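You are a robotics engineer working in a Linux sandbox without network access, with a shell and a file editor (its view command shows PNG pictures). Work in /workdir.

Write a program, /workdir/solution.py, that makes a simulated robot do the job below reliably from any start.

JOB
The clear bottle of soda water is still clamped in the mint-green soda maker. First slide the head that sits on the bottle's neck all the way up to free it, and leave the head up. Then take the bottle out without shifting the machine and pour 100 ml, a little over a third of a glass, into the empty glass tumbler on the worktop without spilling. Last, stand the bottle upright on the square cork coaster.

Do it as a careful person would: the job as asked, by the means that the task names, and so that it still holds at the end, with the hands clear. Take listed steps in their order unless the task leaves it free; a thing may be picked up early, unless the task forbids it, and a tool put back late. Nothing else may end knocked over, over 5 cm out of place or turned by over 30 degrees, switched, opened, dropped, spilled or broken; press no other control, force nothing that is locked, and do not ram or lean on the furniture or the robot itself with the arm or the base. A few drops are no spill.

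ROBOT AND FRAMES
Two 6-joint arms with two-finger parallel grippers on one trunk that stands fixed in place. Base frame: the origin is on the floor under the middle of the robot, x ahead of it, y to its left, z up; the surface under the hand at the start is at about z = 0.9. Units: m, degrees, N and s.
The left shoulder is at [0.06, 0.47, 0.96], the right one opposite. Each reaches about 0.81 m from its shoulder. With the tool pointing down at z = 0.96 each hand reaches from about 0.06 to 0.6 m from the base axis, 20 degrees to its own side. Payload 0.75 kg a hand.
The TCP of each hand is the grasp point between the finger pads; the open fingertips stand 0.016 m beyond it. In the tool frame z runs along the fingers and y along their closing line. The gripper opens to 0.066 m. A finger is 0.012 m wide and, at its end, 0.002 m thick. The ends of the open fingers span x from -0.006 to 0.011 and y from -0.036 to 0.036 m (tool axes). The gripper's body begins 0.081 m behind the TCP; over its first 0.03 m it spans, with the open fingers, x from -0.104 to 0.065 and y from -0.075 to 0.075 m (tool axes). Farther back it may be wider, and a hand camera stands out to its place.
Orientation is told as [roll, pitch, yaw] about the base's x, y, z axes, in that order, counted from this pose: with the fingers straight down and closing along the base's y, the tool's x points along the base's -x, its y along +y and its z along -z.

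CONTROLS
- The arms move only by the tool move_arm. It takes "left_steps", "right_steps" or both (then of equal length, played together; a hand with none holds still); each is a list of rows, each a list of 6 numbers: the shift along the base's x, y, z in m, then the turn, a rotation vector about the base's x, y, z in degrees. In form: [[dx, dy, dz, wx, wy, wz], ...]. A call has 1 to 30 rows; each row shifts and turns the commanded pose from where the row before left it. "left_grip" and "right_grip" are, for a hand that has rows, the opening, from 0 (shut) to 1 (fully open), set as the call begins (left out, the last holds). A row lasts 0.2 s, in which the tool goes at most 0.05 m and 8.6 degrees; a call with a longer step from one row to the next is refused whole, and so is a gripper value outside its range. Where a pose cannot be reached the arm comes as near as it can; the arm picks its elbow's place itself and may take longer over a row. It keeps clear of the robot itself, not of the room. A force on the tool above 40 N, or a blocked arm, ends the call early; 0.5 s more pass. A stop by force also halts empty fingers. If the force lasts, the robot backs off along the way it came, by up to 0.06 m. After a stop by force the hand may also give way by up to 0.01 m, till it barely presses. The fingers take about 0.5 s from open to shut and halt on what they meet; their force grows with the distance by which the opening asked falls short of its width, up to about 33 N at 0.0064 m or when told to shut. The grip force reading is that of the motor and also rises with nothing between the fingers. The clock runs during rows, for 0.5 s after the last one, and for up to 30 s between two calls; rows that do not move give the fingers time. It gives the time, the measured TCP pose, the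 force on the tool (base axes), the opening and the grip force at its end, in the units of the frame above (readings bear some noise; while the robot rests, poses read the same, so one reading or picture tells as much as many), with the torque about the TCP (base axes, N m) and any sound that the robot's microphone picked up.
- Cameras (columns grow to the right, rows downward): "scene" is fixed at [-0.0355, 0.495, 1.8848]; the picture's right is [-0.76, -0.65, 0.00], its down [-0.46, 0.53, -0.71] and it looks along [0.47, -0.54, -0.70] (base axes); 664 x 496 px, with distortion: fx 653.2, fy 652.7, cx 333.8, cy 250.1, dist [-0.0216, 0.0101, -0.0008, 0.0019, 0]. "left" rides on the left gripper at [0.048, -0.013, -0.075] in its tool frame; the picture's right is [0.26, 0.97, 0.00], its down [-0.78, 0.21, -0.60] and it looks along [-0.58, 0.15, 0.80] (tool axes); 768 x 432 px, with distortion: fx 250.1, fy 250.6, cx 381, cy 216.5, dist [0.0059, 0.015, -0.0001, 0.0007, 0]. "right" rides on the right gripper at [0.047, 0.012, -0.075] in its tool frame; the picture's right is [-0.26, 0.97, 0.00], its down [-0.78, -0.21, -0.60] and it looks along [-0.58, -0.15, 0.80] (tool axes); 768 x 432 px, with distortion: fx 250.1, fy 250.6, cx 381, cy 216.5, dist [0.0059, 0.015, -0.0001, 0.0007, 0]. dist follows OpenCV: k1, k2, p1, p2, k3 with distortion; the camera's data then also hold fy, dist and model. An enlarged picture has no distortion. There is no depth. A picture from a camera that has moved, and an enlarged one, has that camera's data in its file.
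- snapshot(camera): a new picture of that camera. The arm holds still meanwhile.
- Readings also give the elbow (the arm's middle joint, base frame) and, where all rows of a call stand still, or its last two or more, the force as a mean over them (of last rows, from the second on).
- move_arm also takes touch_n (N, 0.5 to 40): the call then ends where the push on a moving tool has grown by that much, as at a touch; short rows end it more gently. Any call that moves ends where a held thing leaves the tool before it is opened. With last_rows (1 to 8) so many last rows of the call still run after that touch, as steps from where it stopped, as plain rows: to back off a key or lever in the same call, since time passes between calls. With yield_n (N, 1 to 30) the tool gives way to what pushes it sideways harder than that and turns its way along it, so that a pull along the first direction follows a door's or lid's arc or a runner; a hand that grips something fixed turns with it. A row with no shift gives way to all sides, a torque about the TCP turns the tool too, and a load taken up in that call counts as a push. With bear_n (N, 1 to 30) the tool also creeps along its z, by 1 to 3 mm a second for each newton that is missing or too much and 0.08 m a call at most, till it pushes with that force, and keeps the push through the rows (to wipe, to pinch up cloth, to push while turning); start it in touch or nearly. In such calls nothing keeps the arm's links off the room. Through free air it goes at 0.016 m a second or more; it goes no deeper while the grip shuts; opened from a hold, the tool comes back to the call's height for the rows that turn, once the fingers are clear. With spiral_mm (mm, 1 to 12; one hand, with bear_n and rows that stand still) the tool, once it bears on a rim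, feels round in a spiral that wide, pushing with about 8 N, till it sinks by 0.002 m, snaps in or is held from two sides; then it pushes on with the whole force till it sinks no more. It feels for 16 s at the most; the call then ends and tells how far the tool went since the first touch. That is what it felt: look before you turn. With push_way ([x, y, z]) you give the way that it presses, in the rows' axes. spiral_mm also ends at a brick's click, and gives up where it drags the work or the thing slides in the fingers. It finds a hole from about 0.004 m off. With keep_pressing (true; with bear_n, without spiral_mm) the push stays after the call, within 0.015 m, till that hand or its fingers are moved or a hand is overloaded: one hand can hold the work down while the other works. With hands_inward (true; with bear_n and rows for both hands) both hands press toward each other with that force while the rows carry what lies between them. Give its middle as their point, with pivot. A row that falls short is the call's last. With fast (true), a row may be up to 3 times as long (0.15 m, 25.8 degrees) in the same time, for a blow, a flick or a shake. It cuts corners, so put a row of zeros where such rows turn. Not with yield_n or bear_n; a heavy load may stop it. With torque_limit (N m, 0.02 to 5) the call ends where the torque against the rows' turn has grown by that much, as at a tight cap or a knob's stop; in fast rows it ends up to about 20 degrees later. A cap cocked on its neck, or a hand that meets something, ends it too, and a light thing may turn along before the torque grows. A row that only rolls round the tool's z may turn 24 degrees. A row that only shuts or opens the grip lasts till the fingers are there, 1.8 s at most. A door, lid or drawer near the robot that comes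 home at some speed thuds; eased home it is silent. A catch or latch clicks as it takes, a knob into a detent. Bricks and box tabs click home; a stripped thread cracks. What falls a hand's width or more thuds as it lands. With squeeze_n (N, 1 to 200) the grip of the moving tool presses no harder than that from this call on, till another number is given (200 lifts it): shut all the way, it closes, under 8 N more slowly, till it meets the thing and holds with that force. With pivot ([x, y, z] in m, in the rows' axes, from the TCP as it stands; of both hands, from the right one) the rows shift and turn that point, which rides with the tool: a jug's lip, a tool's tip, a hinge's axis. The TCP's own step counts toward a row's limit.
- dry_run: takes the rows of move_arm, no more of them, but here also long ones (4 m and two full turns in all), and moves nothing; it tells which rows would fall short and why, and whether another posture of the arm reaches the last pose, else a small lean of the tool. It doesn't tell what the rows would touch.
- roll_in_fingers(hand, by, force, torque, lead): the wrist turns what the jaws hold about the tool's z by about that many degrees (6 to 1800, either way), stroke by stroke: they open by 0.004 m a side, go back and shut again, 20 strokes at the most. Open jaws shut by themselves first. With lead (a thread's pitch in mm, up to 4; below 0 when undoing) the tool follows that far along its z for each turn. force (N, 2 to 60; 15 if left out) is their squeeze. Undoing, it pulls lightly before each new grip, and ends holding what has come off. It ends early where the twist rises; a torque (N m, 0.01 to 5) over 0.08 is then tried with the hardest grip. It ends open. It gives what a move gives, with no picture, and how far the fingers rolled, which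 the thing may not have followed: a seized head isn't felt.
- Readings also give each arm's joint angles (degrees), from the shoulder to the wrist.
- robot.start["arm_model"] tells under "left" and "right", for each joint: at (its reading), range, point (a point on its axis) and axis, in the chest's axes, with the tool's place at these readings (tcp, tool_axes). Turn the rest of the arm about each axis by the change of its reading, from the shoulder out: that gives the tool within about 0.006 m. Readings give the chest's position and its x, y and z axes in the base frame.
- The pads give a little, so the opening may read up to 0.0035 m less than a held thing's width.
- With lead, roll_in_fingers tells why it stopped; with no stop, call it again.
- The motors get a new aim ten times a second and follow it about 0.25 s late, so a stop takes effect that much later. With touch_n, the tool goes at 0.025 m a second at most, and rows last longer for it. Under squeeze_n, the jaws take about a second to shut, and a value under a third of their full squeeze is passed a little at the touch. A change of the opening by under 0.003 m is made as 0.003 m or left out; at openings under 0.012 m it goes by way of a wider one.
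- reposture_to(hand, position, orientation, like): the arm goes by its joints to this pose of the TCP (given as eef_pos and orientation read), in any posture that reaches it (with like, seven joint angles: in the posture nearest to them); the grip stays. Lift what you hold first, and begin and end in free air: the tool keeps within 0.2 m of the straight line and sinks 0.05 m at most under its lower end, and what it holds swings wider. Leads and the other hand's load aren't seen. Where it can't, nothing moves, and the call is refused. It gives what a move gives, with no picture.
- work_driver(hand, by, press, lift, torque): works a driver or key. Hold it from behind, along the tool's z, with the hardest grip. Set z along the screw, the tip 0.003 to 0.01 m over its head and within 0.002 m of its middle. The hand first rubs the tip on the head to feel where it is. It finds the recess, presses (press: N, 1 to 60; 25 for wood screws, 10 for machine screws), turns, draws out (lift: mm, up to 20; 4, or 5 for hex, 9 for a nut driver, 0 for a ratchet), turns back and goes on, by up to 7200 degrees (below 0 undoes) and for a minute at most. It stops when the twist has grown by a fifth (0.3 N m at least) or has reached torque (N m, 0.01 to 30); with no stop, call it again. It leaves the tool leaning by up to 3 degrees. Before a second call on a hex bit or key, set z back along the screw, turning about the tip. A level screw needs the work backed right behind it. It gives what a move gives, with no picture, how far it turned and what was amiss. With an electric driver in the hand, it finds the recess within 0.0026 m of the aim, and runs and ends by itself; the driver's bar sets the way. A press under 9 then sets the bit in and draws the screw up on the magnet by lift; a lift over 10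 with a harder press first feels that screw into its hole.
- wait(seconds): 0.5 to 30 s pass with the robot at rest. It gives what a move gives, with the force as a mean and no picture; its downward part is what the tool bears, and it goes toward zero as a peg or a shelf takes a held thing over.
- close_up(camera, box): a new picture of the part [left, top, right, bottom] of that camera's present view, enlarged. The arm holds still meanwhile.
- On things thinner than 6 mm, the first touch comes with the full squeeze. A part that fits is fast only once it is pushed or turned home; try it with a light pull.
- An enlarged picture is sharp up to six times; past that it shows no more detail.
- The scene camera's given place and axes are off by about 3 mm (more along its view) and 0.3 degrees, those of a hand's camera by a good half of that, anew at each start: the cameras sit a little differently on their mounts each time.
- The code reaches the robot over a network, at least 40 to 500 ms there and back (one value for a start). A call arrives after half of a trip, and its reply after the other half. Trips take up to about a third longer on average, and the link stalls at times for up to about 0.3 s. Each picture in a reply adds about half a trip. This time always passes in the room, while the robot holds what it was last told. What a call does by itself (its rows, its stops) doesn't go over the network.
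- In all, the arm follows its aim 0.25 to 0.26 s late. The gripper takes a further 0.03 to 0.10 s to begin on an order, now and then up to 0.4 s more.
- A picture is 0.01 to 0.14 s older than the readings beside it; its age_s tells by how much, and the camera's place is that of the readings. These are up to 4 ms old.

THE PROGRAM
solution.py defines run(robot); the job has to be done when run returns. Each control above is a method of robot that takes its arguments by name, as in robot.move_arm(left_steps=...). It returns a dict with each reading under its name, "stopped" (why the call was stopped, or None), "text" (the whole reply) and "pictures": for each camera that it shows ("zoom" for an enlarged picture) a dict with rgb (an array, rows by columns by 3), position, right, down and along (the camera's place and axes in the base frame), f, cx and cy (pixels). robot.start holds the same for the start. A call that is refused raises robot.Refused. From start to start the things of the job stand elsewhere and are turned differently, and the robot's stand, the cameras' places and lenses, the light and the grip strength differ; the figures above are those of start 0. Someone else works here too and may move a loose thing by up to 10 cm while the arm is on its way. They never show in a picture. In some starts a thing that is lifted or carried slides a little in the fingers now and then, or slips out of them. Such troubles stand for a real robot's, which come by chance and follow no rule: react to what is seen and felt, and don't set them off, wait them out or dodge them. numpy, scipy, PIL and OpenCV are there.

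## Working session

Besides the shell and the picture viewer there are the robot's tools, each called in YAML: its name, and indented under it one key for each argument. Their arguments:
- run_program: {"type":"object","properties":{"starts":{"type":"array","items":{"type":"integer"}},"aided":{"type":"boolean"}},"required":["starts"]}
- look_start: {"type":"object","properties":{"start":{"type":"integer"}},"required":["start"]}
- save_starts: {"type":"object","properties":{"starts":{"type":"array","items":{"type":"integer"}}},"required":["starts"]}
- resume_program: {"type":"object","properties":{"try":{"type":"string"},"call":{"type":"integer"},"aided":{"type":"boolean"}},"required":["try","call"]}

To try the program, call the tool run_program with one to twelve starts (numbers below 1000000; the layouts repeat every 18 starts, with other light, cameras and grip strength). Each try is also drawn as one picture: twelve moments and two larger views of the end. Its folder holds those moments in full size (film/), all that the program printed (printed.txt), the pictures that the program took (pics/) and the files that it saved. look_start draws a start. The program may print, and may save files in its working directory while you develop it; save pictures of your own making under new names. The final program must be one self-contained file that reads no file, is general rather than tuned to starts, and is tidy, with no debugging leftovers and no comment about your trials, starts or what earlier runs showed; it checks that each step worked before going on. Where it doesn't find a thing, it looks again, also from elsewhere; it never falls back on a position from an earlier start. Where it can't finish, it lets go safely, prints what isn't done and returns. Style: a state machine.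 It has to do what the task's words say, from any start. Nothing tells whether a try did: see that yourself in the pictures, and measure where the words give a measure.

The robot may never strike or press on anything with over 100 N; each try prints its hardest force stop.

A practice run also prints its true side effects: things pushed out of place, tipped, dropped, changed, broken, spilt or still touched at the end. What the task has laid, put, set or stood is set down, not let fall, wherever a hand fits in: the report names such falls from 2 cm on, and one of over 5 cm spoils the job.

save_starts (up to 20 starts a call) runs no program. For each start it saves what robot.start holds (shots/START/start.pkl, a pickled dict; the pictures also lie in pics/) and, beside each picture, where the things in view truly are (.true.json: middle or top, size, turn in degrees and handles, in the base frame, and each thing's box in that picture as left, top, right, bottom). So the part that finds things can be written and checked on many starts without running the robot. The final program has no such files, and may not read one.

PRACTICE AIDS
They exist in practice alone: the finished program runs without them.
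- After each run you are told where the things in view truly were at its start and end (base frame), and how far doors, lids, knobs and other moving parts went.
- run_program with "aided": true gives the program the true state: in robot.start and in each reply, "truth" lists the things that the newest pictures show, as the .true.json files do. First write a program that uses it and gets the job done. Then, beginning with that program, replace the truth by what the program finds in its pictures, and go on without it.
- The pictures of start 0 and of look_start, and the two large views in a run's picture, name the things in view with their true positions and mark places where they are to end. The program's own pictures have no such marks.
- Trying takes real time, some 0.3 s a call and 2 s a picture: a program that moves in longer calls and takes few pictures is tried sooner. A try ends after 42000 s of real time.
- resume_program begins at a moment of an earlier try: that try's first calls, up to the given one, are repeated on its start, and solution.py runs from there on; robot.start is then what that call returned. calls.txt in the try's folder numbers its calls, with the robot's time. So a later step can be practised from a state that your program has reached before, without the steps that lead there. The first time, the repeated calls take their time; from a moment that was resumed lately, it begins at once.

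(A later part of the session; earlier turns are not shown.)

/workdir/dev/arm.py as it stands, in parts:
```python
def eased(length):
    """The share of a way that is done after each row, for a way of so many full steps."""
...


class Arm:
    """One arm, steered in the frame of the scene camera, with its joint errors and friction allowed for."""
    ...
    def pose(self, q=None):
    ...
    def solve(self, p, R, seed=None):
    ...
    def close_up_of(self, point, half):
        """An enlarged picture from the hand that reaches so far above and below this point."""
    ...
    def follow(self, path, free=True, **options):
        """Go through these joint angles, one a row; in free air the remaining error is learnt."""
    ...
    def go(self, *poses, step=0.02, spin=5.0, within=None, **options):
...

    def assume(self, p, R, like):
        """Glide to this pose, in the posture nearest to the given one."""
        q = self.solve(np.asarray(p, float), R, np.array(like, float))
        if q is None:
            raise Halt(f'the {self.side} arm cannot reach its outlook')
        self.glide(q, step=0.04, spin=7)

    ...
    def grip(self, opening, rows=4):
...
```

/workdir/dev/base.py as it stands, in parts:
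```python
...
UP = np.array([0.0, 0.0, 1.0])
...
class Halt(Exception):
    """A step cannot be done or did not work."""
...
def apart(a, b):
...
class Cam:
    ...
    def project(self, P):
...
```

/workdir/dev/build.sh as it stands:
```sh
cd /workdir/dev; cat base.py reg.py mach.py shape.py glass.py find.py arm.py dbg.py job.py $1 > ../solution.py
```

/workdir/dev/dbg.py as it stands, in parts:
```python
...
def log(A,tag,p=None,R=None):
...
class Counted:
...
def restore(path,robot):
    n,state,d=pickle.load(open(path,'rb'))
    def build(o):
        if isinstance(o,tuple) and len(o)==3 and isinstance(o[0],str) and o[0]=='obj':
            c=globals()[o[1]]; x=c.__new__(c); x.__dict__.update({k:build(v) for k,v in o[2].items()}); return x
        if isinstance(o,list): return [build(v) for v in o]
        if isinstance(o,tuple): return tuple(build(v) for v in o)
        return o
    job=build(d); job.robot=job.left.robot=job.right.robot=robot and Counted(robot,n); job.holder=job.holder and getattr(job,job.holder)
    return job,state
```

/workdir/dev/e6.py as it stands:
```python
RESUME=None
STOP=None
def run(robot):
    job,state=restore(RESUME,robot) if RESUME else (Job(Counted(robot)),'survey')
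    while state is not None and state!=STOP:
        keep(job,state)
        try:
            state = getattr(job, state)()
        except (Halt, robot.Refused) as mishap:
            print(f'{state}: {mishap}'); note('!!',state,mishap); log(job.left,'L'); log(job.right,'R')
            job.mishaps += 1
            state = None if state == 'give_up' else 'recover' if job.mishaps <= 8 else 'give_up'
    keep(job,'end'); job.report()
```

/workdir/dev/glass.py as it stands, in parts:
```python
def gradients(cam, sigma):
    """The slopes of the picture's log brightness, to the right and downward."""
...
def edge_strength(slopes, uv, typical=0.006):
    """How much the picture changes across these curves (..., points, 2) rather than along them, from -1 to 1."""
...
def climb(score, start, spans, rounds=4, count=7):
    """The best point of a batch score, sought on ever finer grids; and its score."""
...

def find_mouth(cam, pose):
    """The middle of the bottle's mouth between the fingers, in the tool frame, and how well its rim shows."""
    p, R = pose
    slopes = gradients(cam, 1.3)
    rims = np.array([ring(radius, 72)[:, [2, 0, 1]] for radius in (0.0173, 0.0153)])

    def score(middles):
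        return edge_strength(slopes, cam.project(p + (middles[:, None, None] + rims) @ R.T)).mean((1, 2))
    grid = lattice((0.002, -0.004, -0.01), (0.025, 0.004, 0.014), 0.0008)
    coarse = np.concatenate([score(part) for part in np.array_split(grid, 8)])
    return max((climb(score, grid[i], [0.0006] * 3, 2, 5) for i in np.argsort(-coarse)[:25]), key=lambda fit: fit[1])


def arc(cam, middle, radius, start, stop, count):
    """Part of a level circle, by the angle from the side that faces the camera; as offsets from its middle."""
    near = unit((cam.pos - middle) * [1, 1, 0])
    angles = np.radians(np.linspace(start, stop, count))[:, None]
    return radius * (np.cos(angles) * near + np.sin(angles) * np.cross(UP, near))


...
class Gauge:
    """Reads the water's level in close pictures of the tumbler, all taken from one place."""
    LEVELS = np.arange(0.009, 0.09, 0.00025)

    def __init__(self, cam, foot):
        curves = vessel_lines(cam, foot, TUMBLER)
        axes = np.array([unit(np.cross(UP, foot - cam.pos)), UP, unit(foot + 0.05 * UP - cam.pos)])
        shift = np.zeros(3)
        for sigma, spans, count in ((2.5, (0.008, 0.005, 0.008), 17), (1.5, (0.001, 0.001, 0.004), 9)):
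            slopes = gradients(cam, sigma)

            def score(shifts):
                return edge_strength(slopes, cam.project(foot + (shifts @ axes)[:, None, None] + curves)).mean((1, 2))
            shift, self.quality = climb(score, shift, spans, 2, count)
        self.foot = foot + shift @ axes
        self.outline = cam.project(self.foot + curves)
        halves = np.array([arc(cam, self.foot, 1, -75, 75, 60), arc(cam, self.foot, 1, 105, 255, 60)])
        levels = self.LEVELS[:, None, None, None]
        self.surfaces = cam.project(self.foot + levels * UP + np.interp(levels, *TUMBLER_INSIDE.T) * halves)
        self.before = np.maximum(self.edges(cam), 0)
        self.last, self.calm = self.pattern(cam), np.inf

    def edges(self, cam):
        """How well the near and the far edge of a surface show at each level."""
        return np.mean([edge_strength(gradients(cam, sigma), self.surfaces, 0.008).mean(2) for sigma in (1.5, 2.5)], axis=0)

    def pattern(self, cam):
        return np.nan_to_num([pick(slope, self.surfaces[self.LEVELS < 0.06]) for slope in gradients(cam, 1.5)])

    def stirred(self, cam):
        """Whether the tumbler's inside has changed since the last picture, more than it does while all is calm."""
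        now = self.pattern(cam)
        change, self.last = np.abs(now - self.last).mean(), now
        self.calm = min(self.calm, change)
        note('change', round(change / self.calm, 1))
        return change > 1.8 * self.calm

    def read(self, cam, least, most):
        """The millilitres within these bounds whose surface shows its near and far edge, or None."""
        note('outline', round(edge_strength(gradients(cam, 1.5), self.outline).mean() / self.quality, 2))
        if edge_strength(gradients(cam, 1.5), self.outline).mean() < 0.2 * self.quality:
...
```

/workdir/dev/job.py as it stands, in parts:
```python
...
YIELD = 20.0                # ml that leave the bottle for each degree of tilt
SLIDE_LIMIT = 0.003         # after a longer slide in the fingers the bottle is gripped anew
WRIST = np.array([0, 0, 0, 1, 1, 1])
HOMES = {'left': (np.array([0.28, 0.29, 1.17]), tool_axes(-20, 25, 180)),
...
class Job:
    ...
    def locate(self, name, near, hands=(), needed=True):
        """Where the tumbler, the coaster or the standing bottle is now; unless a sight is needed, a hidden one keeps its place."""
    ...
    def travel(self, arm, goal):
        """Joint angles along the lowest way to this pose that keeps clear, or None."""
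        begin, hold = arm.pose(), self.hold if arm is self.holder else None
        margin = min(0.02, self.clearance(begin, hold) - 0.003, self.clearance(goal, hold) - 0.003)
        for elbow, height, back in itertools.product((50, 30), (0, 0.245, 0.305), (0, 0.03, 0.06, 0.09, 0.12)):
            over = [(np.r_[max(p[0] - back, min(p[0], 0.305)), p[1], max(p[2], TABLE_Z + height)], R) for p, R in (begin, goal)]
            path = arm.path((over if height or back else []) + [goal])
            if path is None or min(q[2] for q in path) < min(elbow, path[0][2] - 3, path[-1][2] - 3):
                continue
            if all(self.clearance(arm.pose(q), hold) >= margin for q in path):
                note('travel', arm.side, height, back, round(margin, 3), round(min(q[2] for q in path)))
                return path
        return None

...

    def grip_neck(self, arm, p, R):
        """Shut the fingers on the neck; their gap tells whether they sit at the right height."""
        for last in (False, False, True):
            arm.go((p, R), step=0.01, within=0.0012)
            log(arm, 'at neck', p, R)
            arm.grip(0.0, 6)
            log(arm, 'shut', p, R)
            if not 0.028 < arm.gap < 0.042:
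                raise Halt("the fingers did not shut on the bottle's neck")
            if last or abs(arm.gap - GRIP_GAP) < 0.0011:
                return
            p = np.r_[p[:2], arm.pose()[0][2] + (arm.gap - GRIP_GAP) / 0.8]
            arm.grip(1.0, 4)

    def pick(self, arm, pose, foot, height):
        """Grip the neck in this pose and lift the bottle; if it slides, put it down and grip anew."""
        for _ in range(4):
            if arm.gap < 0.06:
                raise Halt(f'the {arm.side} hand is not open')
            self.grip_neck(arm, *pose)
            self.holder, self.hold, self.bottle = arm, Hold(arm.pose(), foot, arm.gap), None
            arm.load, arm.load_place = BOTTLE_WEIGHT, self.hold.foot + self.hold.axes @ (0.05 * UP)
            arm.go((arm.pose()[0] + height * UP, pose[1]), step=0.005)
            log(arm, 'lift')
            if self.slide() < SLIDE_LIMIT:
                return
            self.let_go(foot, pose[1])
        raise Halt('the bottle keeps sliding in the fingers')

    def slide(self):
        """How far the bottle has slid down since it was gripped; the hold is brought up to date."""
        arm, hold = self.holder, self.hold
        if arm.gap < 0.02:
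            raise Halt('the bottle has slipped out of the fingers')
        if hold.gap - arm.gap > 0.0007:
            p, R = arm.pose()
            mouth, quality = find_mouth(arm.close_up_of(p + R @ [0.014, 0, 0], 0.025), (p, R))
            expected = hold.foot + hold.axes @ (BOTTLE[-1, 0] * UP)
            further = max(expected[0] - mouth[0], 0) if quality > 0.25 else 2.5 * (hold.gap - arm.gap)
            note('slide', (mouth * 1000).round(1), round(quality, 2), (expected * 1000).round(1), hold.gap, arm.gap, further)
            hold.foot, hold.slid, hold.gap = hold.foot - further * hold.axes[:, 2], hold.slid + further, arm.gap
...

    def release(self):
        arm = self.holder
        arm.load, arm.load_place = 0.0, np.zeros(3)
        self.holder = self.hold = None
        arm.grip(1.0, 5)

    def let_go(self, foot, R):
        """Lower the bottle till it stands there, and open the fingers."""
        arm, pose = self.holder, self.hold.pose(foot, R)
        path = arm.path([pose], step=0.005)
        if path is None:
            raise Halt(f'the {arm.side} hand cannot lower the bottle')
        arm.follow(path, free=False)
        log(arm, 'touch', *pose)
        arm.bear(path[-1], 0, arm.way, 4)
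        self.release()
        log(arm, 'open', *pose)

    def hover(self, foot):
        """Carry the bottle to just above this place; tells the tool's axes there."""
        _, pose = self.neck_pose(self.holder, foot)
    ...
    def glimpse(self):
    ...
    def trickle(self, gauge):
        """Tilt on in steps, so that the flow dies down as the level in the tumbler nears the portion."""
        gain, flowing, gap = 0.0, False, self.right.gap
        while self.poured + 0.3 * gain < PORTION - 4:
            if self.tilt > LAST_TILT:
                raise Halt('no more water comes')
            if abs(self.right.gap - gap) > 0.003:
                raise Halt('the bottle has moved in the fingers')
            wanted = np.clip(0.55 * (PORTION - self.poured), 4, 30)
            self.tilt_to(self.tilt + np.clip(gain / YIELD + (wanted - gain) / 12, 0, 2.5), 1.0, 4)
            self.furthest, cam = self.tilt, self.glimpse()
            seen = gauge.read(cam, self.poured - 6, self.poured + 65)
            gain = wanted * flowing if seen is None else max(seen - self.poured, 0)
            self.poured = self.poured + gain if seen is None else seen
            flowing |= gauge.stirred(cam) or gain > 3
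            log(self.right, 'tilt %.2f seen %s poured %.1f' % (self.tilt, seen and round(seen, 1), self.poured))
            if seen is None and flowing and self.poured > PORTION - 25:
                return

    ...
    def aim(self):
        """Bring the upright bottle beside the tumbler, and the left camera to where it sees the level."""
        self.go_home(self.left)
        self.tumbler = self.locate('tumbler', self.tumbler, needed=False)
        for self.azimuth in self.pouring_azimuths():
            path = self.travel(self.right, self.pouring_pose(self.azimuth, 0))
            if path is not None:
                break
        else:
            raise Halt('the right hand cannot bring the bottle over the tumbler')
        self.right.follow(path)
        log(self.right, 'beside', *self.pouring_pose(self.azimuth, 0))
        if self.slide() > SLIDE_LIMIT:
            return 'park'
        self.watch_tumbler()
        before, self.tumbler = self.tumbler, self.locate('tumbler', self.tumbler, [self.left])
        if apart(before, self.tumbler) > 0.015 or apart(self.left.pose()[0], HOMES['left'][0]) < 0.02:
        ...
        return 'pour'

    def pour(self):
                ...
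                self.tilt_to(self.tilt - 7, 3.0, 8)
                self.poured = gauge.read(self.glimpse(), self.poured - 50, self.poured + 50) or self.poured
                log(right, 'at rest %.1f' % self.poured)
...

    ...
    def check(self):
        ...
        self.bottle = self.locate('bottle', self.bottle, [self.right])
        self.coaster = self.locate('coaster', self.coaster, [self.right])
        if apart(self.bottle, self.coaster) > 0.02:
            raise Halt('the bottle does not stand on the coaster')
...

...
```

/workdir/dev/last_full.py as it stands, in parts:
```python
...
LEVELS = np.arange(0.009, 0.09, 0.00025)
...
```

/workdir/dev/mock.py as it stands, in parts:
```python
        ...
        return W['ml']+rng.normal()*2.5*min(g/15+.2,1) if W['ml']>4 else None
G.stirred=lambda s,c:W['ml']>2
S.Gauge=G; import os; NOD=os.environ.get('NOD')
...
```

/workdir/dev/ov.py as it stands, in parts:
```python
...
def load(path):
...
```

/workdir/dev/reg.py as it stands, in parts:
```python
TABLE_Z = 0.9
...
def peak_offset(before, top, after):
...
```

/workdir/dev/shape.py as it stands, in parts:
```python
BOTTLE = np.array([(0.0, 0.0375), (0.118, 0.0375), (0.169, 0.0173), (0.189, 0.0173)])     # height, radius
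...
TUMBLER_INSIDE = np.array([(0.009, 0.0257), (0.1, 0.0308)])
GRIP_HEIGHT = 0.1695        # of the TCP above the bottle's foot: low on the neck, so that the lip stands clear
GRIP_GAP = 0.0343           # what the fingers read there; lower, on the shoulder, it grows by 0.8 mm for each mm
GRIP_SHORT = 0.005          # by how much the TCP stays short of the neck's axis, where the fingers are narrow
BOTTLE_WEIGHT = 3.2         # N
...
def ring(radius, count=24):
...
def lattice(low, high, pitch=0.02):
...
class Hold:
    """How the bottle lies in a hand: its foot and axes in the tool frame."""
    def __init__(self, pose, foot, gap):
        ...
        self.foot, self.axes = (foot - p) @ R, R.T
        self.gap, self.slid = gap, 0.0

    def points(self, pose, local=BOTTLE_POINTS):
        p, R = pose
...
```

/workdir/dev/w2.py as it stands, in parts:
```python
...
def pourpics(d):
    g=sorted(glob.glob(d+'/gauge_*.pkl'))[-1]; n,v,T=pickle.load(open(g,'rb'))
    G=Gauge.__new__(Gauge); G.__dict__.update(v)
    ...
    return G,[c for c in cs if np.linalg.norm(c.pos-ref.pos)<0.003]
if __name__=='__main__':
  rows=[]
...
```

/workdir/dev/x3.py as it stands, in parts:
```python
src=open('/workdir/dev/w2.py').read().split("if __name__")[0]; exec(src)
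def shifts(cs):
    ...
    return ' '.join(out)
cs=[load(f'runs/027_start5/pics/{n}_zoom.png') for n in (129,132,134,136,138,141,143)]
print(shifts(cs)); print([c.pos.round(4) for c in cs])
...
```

```bash
cd /workdir; python3 - <<'E'
def sub(f,a,b,n=1):
    s=open('dev/'+f).read(); assert s.count(a)>=1,(f,a); assert n==0 or s.count(a)==n,(f,a,s.count(a)); open('dev/'+f,'w').write(s.replace(a,b))
def between(f,a,b,new):
    s=open('dev/'+f).read(); i=s.index(a); j=s.index(b,i); open('dev/'+f,'w').write(s[:i]+new+s[j:])
sub('job.py',"""SLIDE_LIMIT = 0.003         # after a longer slide in the fingers the bottle is gripped anew
""","""LEAST_LIP = {'left': 0.007, 'right': 0.0115}     # how far the mouth has to stand above the TCP, to carry and to pour
""")
sub('shape.py',"""GRIP_GAP = 0.0343           # what the fingers read there; lower, on the shoulder, it grows by 0.8 mm for each mm
""","""GRIP_GAP = 0.034            # what the fingers read there; lower, on the shoulder, it grows by as much as they sit lower
""")
sub('shape.py',"""        self.gap, self.slid = gap, 0.0

""","""        self.gap = gap

    def mouth(self):
        return self.foot + self.axes @ (BOTTLE[-1, 0] * UP)

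""")
between('job.py',"    def grip_neck(","    def release(",'''    def grip_neck(self, arm, p, R):
        """Shut the fingers on the neck; their gap tells whether they sit at the right height, which matters most for pouring."""
        for last in (False, False, True):
            arm.go((p, R), step=0.01, within=0.0012)
            log(arm, 'at neck', p, R)
            arm.grip(0.0, 6)
            log(arm, 'shut', p, R)
            if not 0.028 < arm.gap < 0.042:
                raise Halt("the fingers did not shut on the bottle's neck")
            if last or abs(arm.gap - GRIP_GAP) < (0.0017 if arm is self.right else 0.0035):
                return
            p = np.r_[p[:2], arm.pose()[0][2] + 0.8 * (arm.gap - GRIP_GAP)]
            arm.grip(1.0, 4)

    def pick(self, arm, pose, foot, height):
        """Grip the neck in this pose and lift the bottle; if it slides too far, put it down and grip anew."""
        for _ in range(4):
            if arm.gap < 0.06:
                raise Halt(f'the {arm.side} hand is not open')
            self.grip_neck(arm, *pose)
            self.holder, self.hold, self.bottle = arm, Hold(arm.pose(), foot, arm.gap), None
            arm.load, arm.load_place = BOTTLE_WEIGHT, self.hold.foot + self.hold.axes @ (0.05 * UP)
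            R = arm.pose()[1]
            arm.go(self.hold.pose(foot + height * UP, R), step=0.005)
            log(arm, 'lift')
            if self.held_well():
                if self.hold.points(arm.pose(), np.zeros(3))[2] < foot[2] + height - 0.003:
                    arm.go(self.hold.pose(foot + height * UP, R), step=0.005, within=0.003)
                    log(arm, 'lift more')
                return
            self.let_go(foot, R)
        raise Halt('the bottle keeps sliding in the fingers')

    def held_well(self):
        """Whether the bottle still stands high enough in the fingers; the hold is brought up to date."""
        arm, hold = self.holder, self.hold
        if arm.gap < 0.02:
            raise Halt('the bottle has slipped out of the fingers')
        shrunk = max(hold.gap - arm.gap, 0)
        if shrunk > 0.0007 or arm.gap < GRIP_GAP - 0.001:
            p, R = arm.pose()
            mouth, quality = find_mouth(arm.close_up_of(p + R @ [0.012, 0, 0], 0.025), (p, R), hold.mouth())
            slid = hold.mouth()[0] - mouth[0] if quality > 0.3 else 1.5 * shrunk
            note('slide', (mouth * 1000).round(1), round(quality, 2), (hold.mouth() * 1000).round(1), hold.gap, arm.gap, round(slid, 4))
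            hold.foot, hold.gap = hold.foot - slid * hold.axes[:, 2], arm.gap
        return hold.mouth()[0] > LEAST_LIP[arm.side]

''')
sub('job.py',"        self.slide()\n","        self.held_well()\n",2)
sub('job.py',"        if self.slide() > SLIDE_LIMIT:\n","        if not self.held_well():\n")
between('glass.py',"def find_mouth(","def arc(",'''def find_mouth(cam, pose, expected):
    """The middle of the bottle's mouth between the fingers, in the tool frame, and how well its rim shows."""
    p, R = pose
    slopes = gradients(cam, 1.3)
    rims = np.array([ring(radius, 72)[:, [2, 0, 1]] for radius in (0.0173, 0.0153)])

    def score(middles):
        shown = edge_strength(slopes, cam.project(p + (middles[:, None, None] + rims) @ R.T)).mean((1, 2))
        return shown - 1000 * (middles[:, 2] - expected[2]) ** 2
    grid = lattice((0.0, -0.004, -0.01), (0.025, 0.004, 0.014), 0.0008)
    coarse = np.concatenate([score(part) for part in np.array_split(grid, 8)])
    return max((climb(score, grid[i], [0.0006] * 3, 2, 5) for i in np.argsort(-coarse)[:25]), key=lambda fit: fit[1])


''')
# travel
sub('job.py',"""        for elbow, height, back in itertools.product((50, 30), (0, 0.245, 0.305), (0, 0.03, 0.06, 0.09, 0.12)):
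            over = [(np.r_[max(p[0] - back, min(p[0], 0.305)), p[1], max(p[2], TABLE_Z + height)], R) for p, R in (begin, goal)]
            path = arm.path((over if height or back else []) + [goal])
""","""        lowest = 0 if hold is None else TABLE_Z + 0.015 - hold.foot[0]
        clear = np.r_[begin[0][:2], max(begin[0][2], lowest)], begin[1]
        for elbow, height, back in itertools.product((56, 48, 30), (0, 0.245, 0.305), (0, 0.03, 0.06, 0.09, 0.12)):
            over = [(np.r_[max(p[0] - back, min(p[0], 0.305)), p[1], max(p[2], TABLE_Z + height)], R) for p, R in (clear, goal)]
            path = arm.path([clear] + (over if height or back else []) + [goal])
""")
sub('arm.py',"""    def assume(""",'''    def fold(self):
        """Draw a stretched arm in by one such stair, keeping the hand's axes."""
        R = self.pose()[1]
        for change in ([0, -11, -1, 0, 0, 0], [0, 1, 16, 0, 0, 0]):
            poses = [self.pose(self.q + t * np.array(change)) for t in eased(6)]
            path = [self.solve(p + 0.2 * (R - axes)[:, 2], R) for p, axes in poses]
            if any(q is None for q in path):
                return
            self.follow(path)

    def assume(''')
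sub('job.py',"""                self.release()
        if self.head_up:
""","""                self.release()
            elif arm.q[2] < 70:
                arm.fold()
        if self.head_up:
""")
# gauge drift
between('glass.py',"        self.foot = foot + shift @ axes","    def edges(",'''        self.foot = foot + shift @ axes
        self.outline = cam.project(self.foot + curves)
        halves = np.array([arc(cam, self.foot, 1, -75, 75, 60), arc(cam, self.foot, 1, 105, 255, 60)])
        levels = self.LEVELS[:, None, None, None]
        self.surfaces = cam.project(self.foot + levels * UP + np.interp(levels, *TUMBLER_INSIDE.T) * halves)
        self.before = np.maximum(self.edges(cam), 0)
        self.first = self.texture(cam)[self.DRIFT:-self.DRIFT, self.DRIFT:-self.DRIFT]
        self.last, self.calm = self.pattern(cam), np.inf

    @staticmethod
    def texture(cam):
        return np.tanh(np.dstack(gradients(cam, 1.5)) / 0.01)

    def steadied(self, cam):
        """The picture shifted back by as much as it has crept since the first one."""
        match = cv2.matchTemplate(self.texture(cam), self.first, cv2.TM_CCORR)
        row, column = np.unravel_index(match.argmax(), match.shape)
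        fine = np.pad(match, 1, 'edge')
        x = self.DRIFT - column - peak_offset(*fine[row + 1, column:column + 3])
        y = self.DRIFT - row - peak_offset(*fine[row:row + 3, column + 1])
        note('drift', round(x, 1), round(y, 1))
        cam = copy.copy(cam)
        cam.rgb = cv2.warpAffine(cam.rgb, np.array([[1, 0, x], [0, 1, y]], float), cam.rgb.shape[1::-1], borderMode=cv2.BORDER_REPLICATE)
        return cam

''')
sub('glass.py',"""    LEVELS = np.arange(0.009, 0.09, 0.00025)
""","""    LEVELS = np.arange(0.009, 0.09, 0.00025)
    DRIFT = 24      # pixels by which the picture may creep
""")
sub('job.py',"self.furthest, cam = self.tilt, self.glimpse()","self.furthest, cam = self.tilt, gauge.steadied(self.glimpse())")
sub('job.py',"gauge.read(self.glimpse(), self.poured - 50","gauge.read(gauge.steadied(self.glimpse()), self.poured - 50")
sub('dbg.py',"job=build(d);","Job.cast=Arm.cast=1.0; job=build(d);")
E
sed -i 's/^G.stirred=/G.steadied=lambda s,c:c\nG.stirred=/' dev/mock.py
sh dev/build.sh e6.py
cat > dev/x5.py <<'E'
src=open('/workdir/dev/w2.py').read().split("if __name__")[0]; exec(src)
import re
N=[]
def note(*a): N.append(a)
for d in sys.argv[1:]:
    if not glob.glob(d+'/gauge_*'): continue
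    G,cs=pourpics(d)
    if d.endswith('027_start5'): cs=[load(f'runs/027_start5/pics/{n}_zoom.png') for n in (129,132,134,136,138,141,143)]; G.foot=np.array([.3868,.0131,.9])
    g=Gauge(cs[0],G.foot); out=[]
    for c in cs[1:]:
        if c.rgb.shape!=cs[0].rgb.shape: out.append('shape'); continue
        N.clear(); s=g.steadied(c)
        q=[edge_strength(gradients(x,1.5),g.outline).mean()/g.quality for x in (c,s)]
        out.append('%.0f,%.0f:%.2f>%.2f'%(*N[0][1:],*q))
    try: r=[g.read(x,30,160) for x in (c,s)]
    except Halt: r=None
    print(d[-11:],' '.join(out[::2]),np.round(np.array(r,float),1))
E
python3 dev/x5.py runs/026_* runs/027_*
```

```text
026_start10 -1,0:0.76>0.93 -1,2:0.55>0.97 -2,2:0.36>0.88 -2,3:0.32>0.75 -2,4:0.17>0.66 -2,4:0.02>0.59 nan
026_start13 1,-1:-6.83>-1.58 2,-1:-5.53>-1.64 3,-0:-8.21>1.48 3,0:-12.13>-8.96 3,1:-12.78>-8.10 3,2:-15.82>-4.74 nan
026_start16 2,-1:0.74>0.96 3,-2:0.53>1.07 4,-2:0.47>1.11 4,-2:0.44>0.69 4,-2:0.11>0.84 5,-1:0.54>0.94 [101.6   nan]
/026_start4 1,-1:0.80>0.99 2,-2:0.59>0.98 3,-1:0.59>0.99 3,-1:0.74>1.01 3,0:0.46>0.82 3,0:0.51>0.88 3,1:0.29>0.81 [106.6 106. ]
/026_start6 1,0:-4.00>-4.05 0,-1:-0.22>-1.15 1,-0:11.31>17.07 1,-0:-21.62>-21.12 1,0:-27.96>-31.80 1,1:-21.17>-30.44 nan
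/026_start7 -0,-1:0.66>0.88 -0,-2:0.66>0.88 -0,-2:0.66>0.96 -1,-1:0.94>0.92 -1,-0:0.69>0.72 -1,0:0.52>0.69 [77.1 76.5]
/026_start8 1,-1:13.55>6.42 2,-1:7.77>-0.95 2,-1:9.41>4.61 3,-1:14.08>17.67 3,-0:10.19>4.31 3,0:-6.80>3.52 nan
027_start12 1,0:24.94>40.31 1,1:98.15>41.75 1,2:120.27>52.45 1,2:98.39>58.05 1,3:64.74>48.51 1,4:62.35>41.02 nan
027_start15 1,-1:-0.69>-0.57 2,-2:-4.45>-0.92 3,-2:-3.92>-1.15 4,-1:-5.30>-2.60 4,-1:-6.21>-2.54 4,-0:-5.51>-1.53 nan
027_start17 1,-1:1.06>1.00 2,-1:0.98>0.92 2,0:1.08>1.05 2,1:0.74>0.81 2,2:0.81>0.41 2,2:0.80>0.30 [98.5 97.2]
/027_start2 0,-1:0.54>4.24 2,-2:-5.56>-18.92 3,-2:-36.96>-19.23 3,-2:-30.22>-42.27 4,-1:-45.19>-62.10 4,-1:-47.43>-46.56 4,-0:-41.38>-47.65 nan
027_start24 0,-1:-1.68>-0.97 2,-1:-1.79>-2.18 2,-2:-4.19>-3.04 3,-1:-5.10>-4.51 3,-1:-4.93>-2.89 3,-1:-4.62>-3.33 nan
027_start28 -1,1:9.18>10.88 -1,2:22.00>21.36 -1,3:19.89>19.57 -1,4:28.73>29.88 -1,4:31.28>25.67 -1,5:35.40>29.01 nan
/027_start3 -0,-2:-1.26>-2.10 0,-3:-0.36>-0.75 0,-3:0.57>-0.48 0,-3:0.73>-0.79 -0,-3:0.34>0.41 -0,-3:0.27>0.59 nan
/027_start4 1,-1:0.88>0.98 3,-1:0.74>0.98 4,-0:0.68>0.99 4,0:0.49>0.87 4,1:0.24>0.75 4,2:0.32>0.77 4,2:0.52>0.80 [93.5 92.9]
/027_start5 1,-1:-0.97>-0.58 2,-1:-2.25>-0.37 3,-1:-2.36>-0.63 nan
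/027_start9 1,-0:0.83>0.88 2,0:0.02>0.44 2,1:0.12>0.43 3,2:-2.76>-0.62 3,2:-1.89>-1.10 3,3:-1.31>-2.13 nan
```

```bash
cd /workdir; python3 - <<'E'
s=open('dev/x5.py').read()
s=s.replace("G.foot=np.array([.3868,.0131,.9])","G.__dict__.update(pickle.load(open(d+'/gauge_101.pkl','rb'))[1])").replace("g=Gauge(cs[0],G.foot); out=[]","g=G; g.first=g.texture(cs[0])[24:-24,24:-24]; out=[]")
s=s.replace("r=[g.read(x,30,160) for x in (c,s)]","r=[]\n    except Halt: pass\n    try:\n        g.quality=0\n        for x in (c,s): N.clear(); r+=[g.read(x,30,160),N[-1][2]]").replace("np.round(np.array(r,float),1)","np.round(np.array(r,float),2)")
open('dev/x5.py','w').write(s)
E
python3 dev/x5.py runs/026_* runs/027_* 2>&1 | grep -v Warn | grep -v note
```

```text
026_start10 -1,0:0.90>0.90 -1,2:0.82>0.92 -2,2:0.71>0.92 -2,3:0.60>0.87 -2,4:0.53>0.75 -2,4:0.44>0.74 [98.47  1.09 94.76  1.09]
026_start13 1,-1:0.74>0.93 2,-1:0.56>0.90 3,-0:0.74>0.97 3,0:0.62>0.80 3,1:0.54>0.84 3,2:0.45>0.78 [95.38  1.53 94.14  1.75]
026_start16 2,-1:0.82>0.96 3,-2:0.65>0.98 4,-2:0.57>1.00 4,-2:0.49>0.93 4,-2:0.49>0.89 5,-1:0.52>1.10 [103.46   1.39 105.97   1.58]
/026_start4 1,-1:0.76>0.87 2,-2:0.60>0.96 3,-1:0.57>0.89 3,-1:0.72>0.96 3,0:0.46>0.76 3,0:0.41>0.74 3,1:0.38>0.73 [107.23   0.74 107.23   1.1 ]
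/026_start6 1,0:1.00>0.95 0,-1:0.94>0.95 1,-0:0.90>0.92 1,-0:0.73>0.78 1,0:0.80>0.82 1,1:0.81>0.83 [106.6    1.43 106.6    1.46]
/026_start7 -0,-1:0.88>0.98 -0,-2:0.87>1.02 -0,-2:0.78>0.95 -1,-1:0.95>0.90 -1,-0:0.76>0.74 -1,0:0.83>0.77 [92.91  1.87 91.68  1.93]
/026_start8 1,-1:0.84>0.97 2,-1:0.63>0.93 2,-1:0.54>0.95 3,-1:0.67>0.88 3,-0:0.65>0.81 3,0:0.55>0.81 [101.59   1.61 102.21   1.65]
027_start12 1,0:0.90>0.92 1,1:0.81>0.94 1,2:0.76>0.82 1,2:0.61>0.90 1,3:0.57>0.82 1,4:0.58>0.82 [97.23  0.93 94.14  1.28]
027_start15 1,-1:0.78>1.01 2,-2:0.62>0.92 3,-2:0.71>0.96 4,-1:0.64>0.85 4,-1:0.67>0.89 4,-0:0.61>0.87 [94.14  1.27 95.38  1.63]
027_start17 1,-1:0.96>1.01 2,-1:0.89>0.99 2,0:0.76>0.99 2,1:0.59>0.84 2,2:0.50>0.85 2,2:0.45>0.74 [97.85  1.97 95.38  1.84]
/027_start2 0,-1:0.93>0.87 2,-2:0.72>1.02 3,-2:0.69>0.97 3,-2:0.54>0.83 4,-1:0.48>0.85 4,-1:0.56>0.84 4,-0:0.61>0.86 [ 99.1    1.53 100.34   1.84]
027_start24 0,-1:0.74>0.99 2,-1:0.43>1.01 2,-2:0.32>1.00 3,-1:0.42>0.89 3,-1:0.41>0.82 3,-1:0.48>0.92 [95.99  1.03 97.23  1.3 ]
027_start28 -1,1:0.77>0.81 -1,2:0.54>0.67 -1,3:0.60>0.66 -1,4:0.40>0.55 -1,4:0.27>0.51 -1,5:0.25>0.43 [100.34   1.07  95.99   1.01]
/027_start3 -0,-2:0.82>1.00 0,-3:0.72>0.98 0,-3:0.81>1.02 0,-3:0.72>0.91 -0,-3:0.69>0.94 -0,-3:0.72>0.96 [96.61  1.43 98.47  1.4 ]
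/027_start4 1,-1:0.76>0.93 3,-1:0.56>1.00 4,-0:0.64>1.03 4,0:0.70>0.96 4,1:0.44>0.72 4,2:0.27>0.73 4,2:0.23>0.76 [94.14  1.26 92.91  1.69]
/027_start5 1,-1:0.61>0.96 2,-1:0.29>0.99 3,-1:0.24>1.05 [ nan 0.11  nan 0.12]
/027_start9 1,-0:0.94>0.98 2,0:0.82>1.03 2,1:0.65>0.94 3,2:0.43>0.92 3,2:0.40>0.75 3,3:0.33>0.74 [100.96   1.39  98.47   1.27]
```

```bash
cd /workdir; python3 - <<'E'
def sub(f,a,b,n=1):
    s=open('dev/'+f).read(); assert s.count(a)>=1,(f,a); assert n==0 or s.count(a)==n,(f,a,s.count(a)); open('dev/'+f,'w').write(s.replace(a,b))
sub('job.py',"""        self.coaster = self.locate('coaster', self.coaster, [self.right])
        if apart""","""        peeping = self.locate('coaster', self.coaster, [self.right], needed=False)
        if apart(peeping, self.coaster) > 0.03:
            self.coaster = peeping
        if apart""")
E
sh dev/build.sh e6.py; nproc; (timeout 550 python3 dev/mock.py 18 > /tmp/m1 2>&1 &  timeout 550 python3 dev/mock.py 36 tumbler > /tmp/m2 2>&1 & timeout 550 python3 dev/mock.py 36 coaster > /tmp/m3 2>&1 ; wait); cat /tmp/m1 /tmp/m2 /tmp/m3 | cut -c1-200
```

```text
2
0 [-0.04 -0.25] True ml 97 az 0 -35  q3 102 ['r0/0.06']  7s
1 [-0.17 -0.15] True ml 97 az 10 -35  q3 64 ['l0.305/0']  5s
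2 [-0.08 -0.24] True ml 96 az 0 -35  q3 77 ['l0/0.06']  5s
3 [-0.07 -0.25] True ml 97 az 0 -35  q3 72 ['r0/0.06']  6s
4 [-0.04 -0.25] True ml 97 az 0 -35  q3 104 ['r0/0.06']  6s
5 [-0.13 -0.15] True ml 99 az 0 -35  q3 61 ['r0.305/0']  5s
6 [-0.13 -0.25] True ml 94 az 0 -35  q3 72 ['r0/0.09']  6s
7 [-0.04 -0.31] True ml 97 az 0 -35  q3 87 ['r0/0.06']  6s
8 [-0.14 -0.22] True ml 98 az 0 -35  q3 85 ['r0/0.09']  4s
9 [-0.14 -0.29] True ml 100 az 0 -35  q3 92 ['r0.305/0']  5s
10 [-0.12 -0.2 ] True ml 93 az 0 -35  q3 65 ['l0/0.09']  6s
11 [-0.17 -0.2 ] True ml 99 az 0 -35  q3 69 ['l0.305/0']  4s
12 [-0.05 -0.27] True ml 99 az 0 -35  q3 105 ['r0/0.06']  7s
13 [-0.09 -0.28] True ml 98 az 0 -35  q3 105 ['r0/0.09']  6s
14 [-0.15 -0.15] True ml 97 az 0 -35  q3 65 ['l0/0.12']  6s
15 [-0.16 -0.17] True ml 99 az 0 -35  q3 68 ['r0/0.12']  5s
16 [-0.12 -0.16] True ml 97 az 0 -35  q3 83 ['l0/0.09']  7s
17 [-0.07 -0.23] True ml 99 az 0 -35  q3 102 ['r0/0.06']  6s
failed 0
failed 0
failed 0
```

```bash
cd /workdir; cp solution.py dev/sol_028.py
grep -n "RESUME=\|STOP=" solution.py
```

```text
1561:RESUME=None
1562:STOP=None
```

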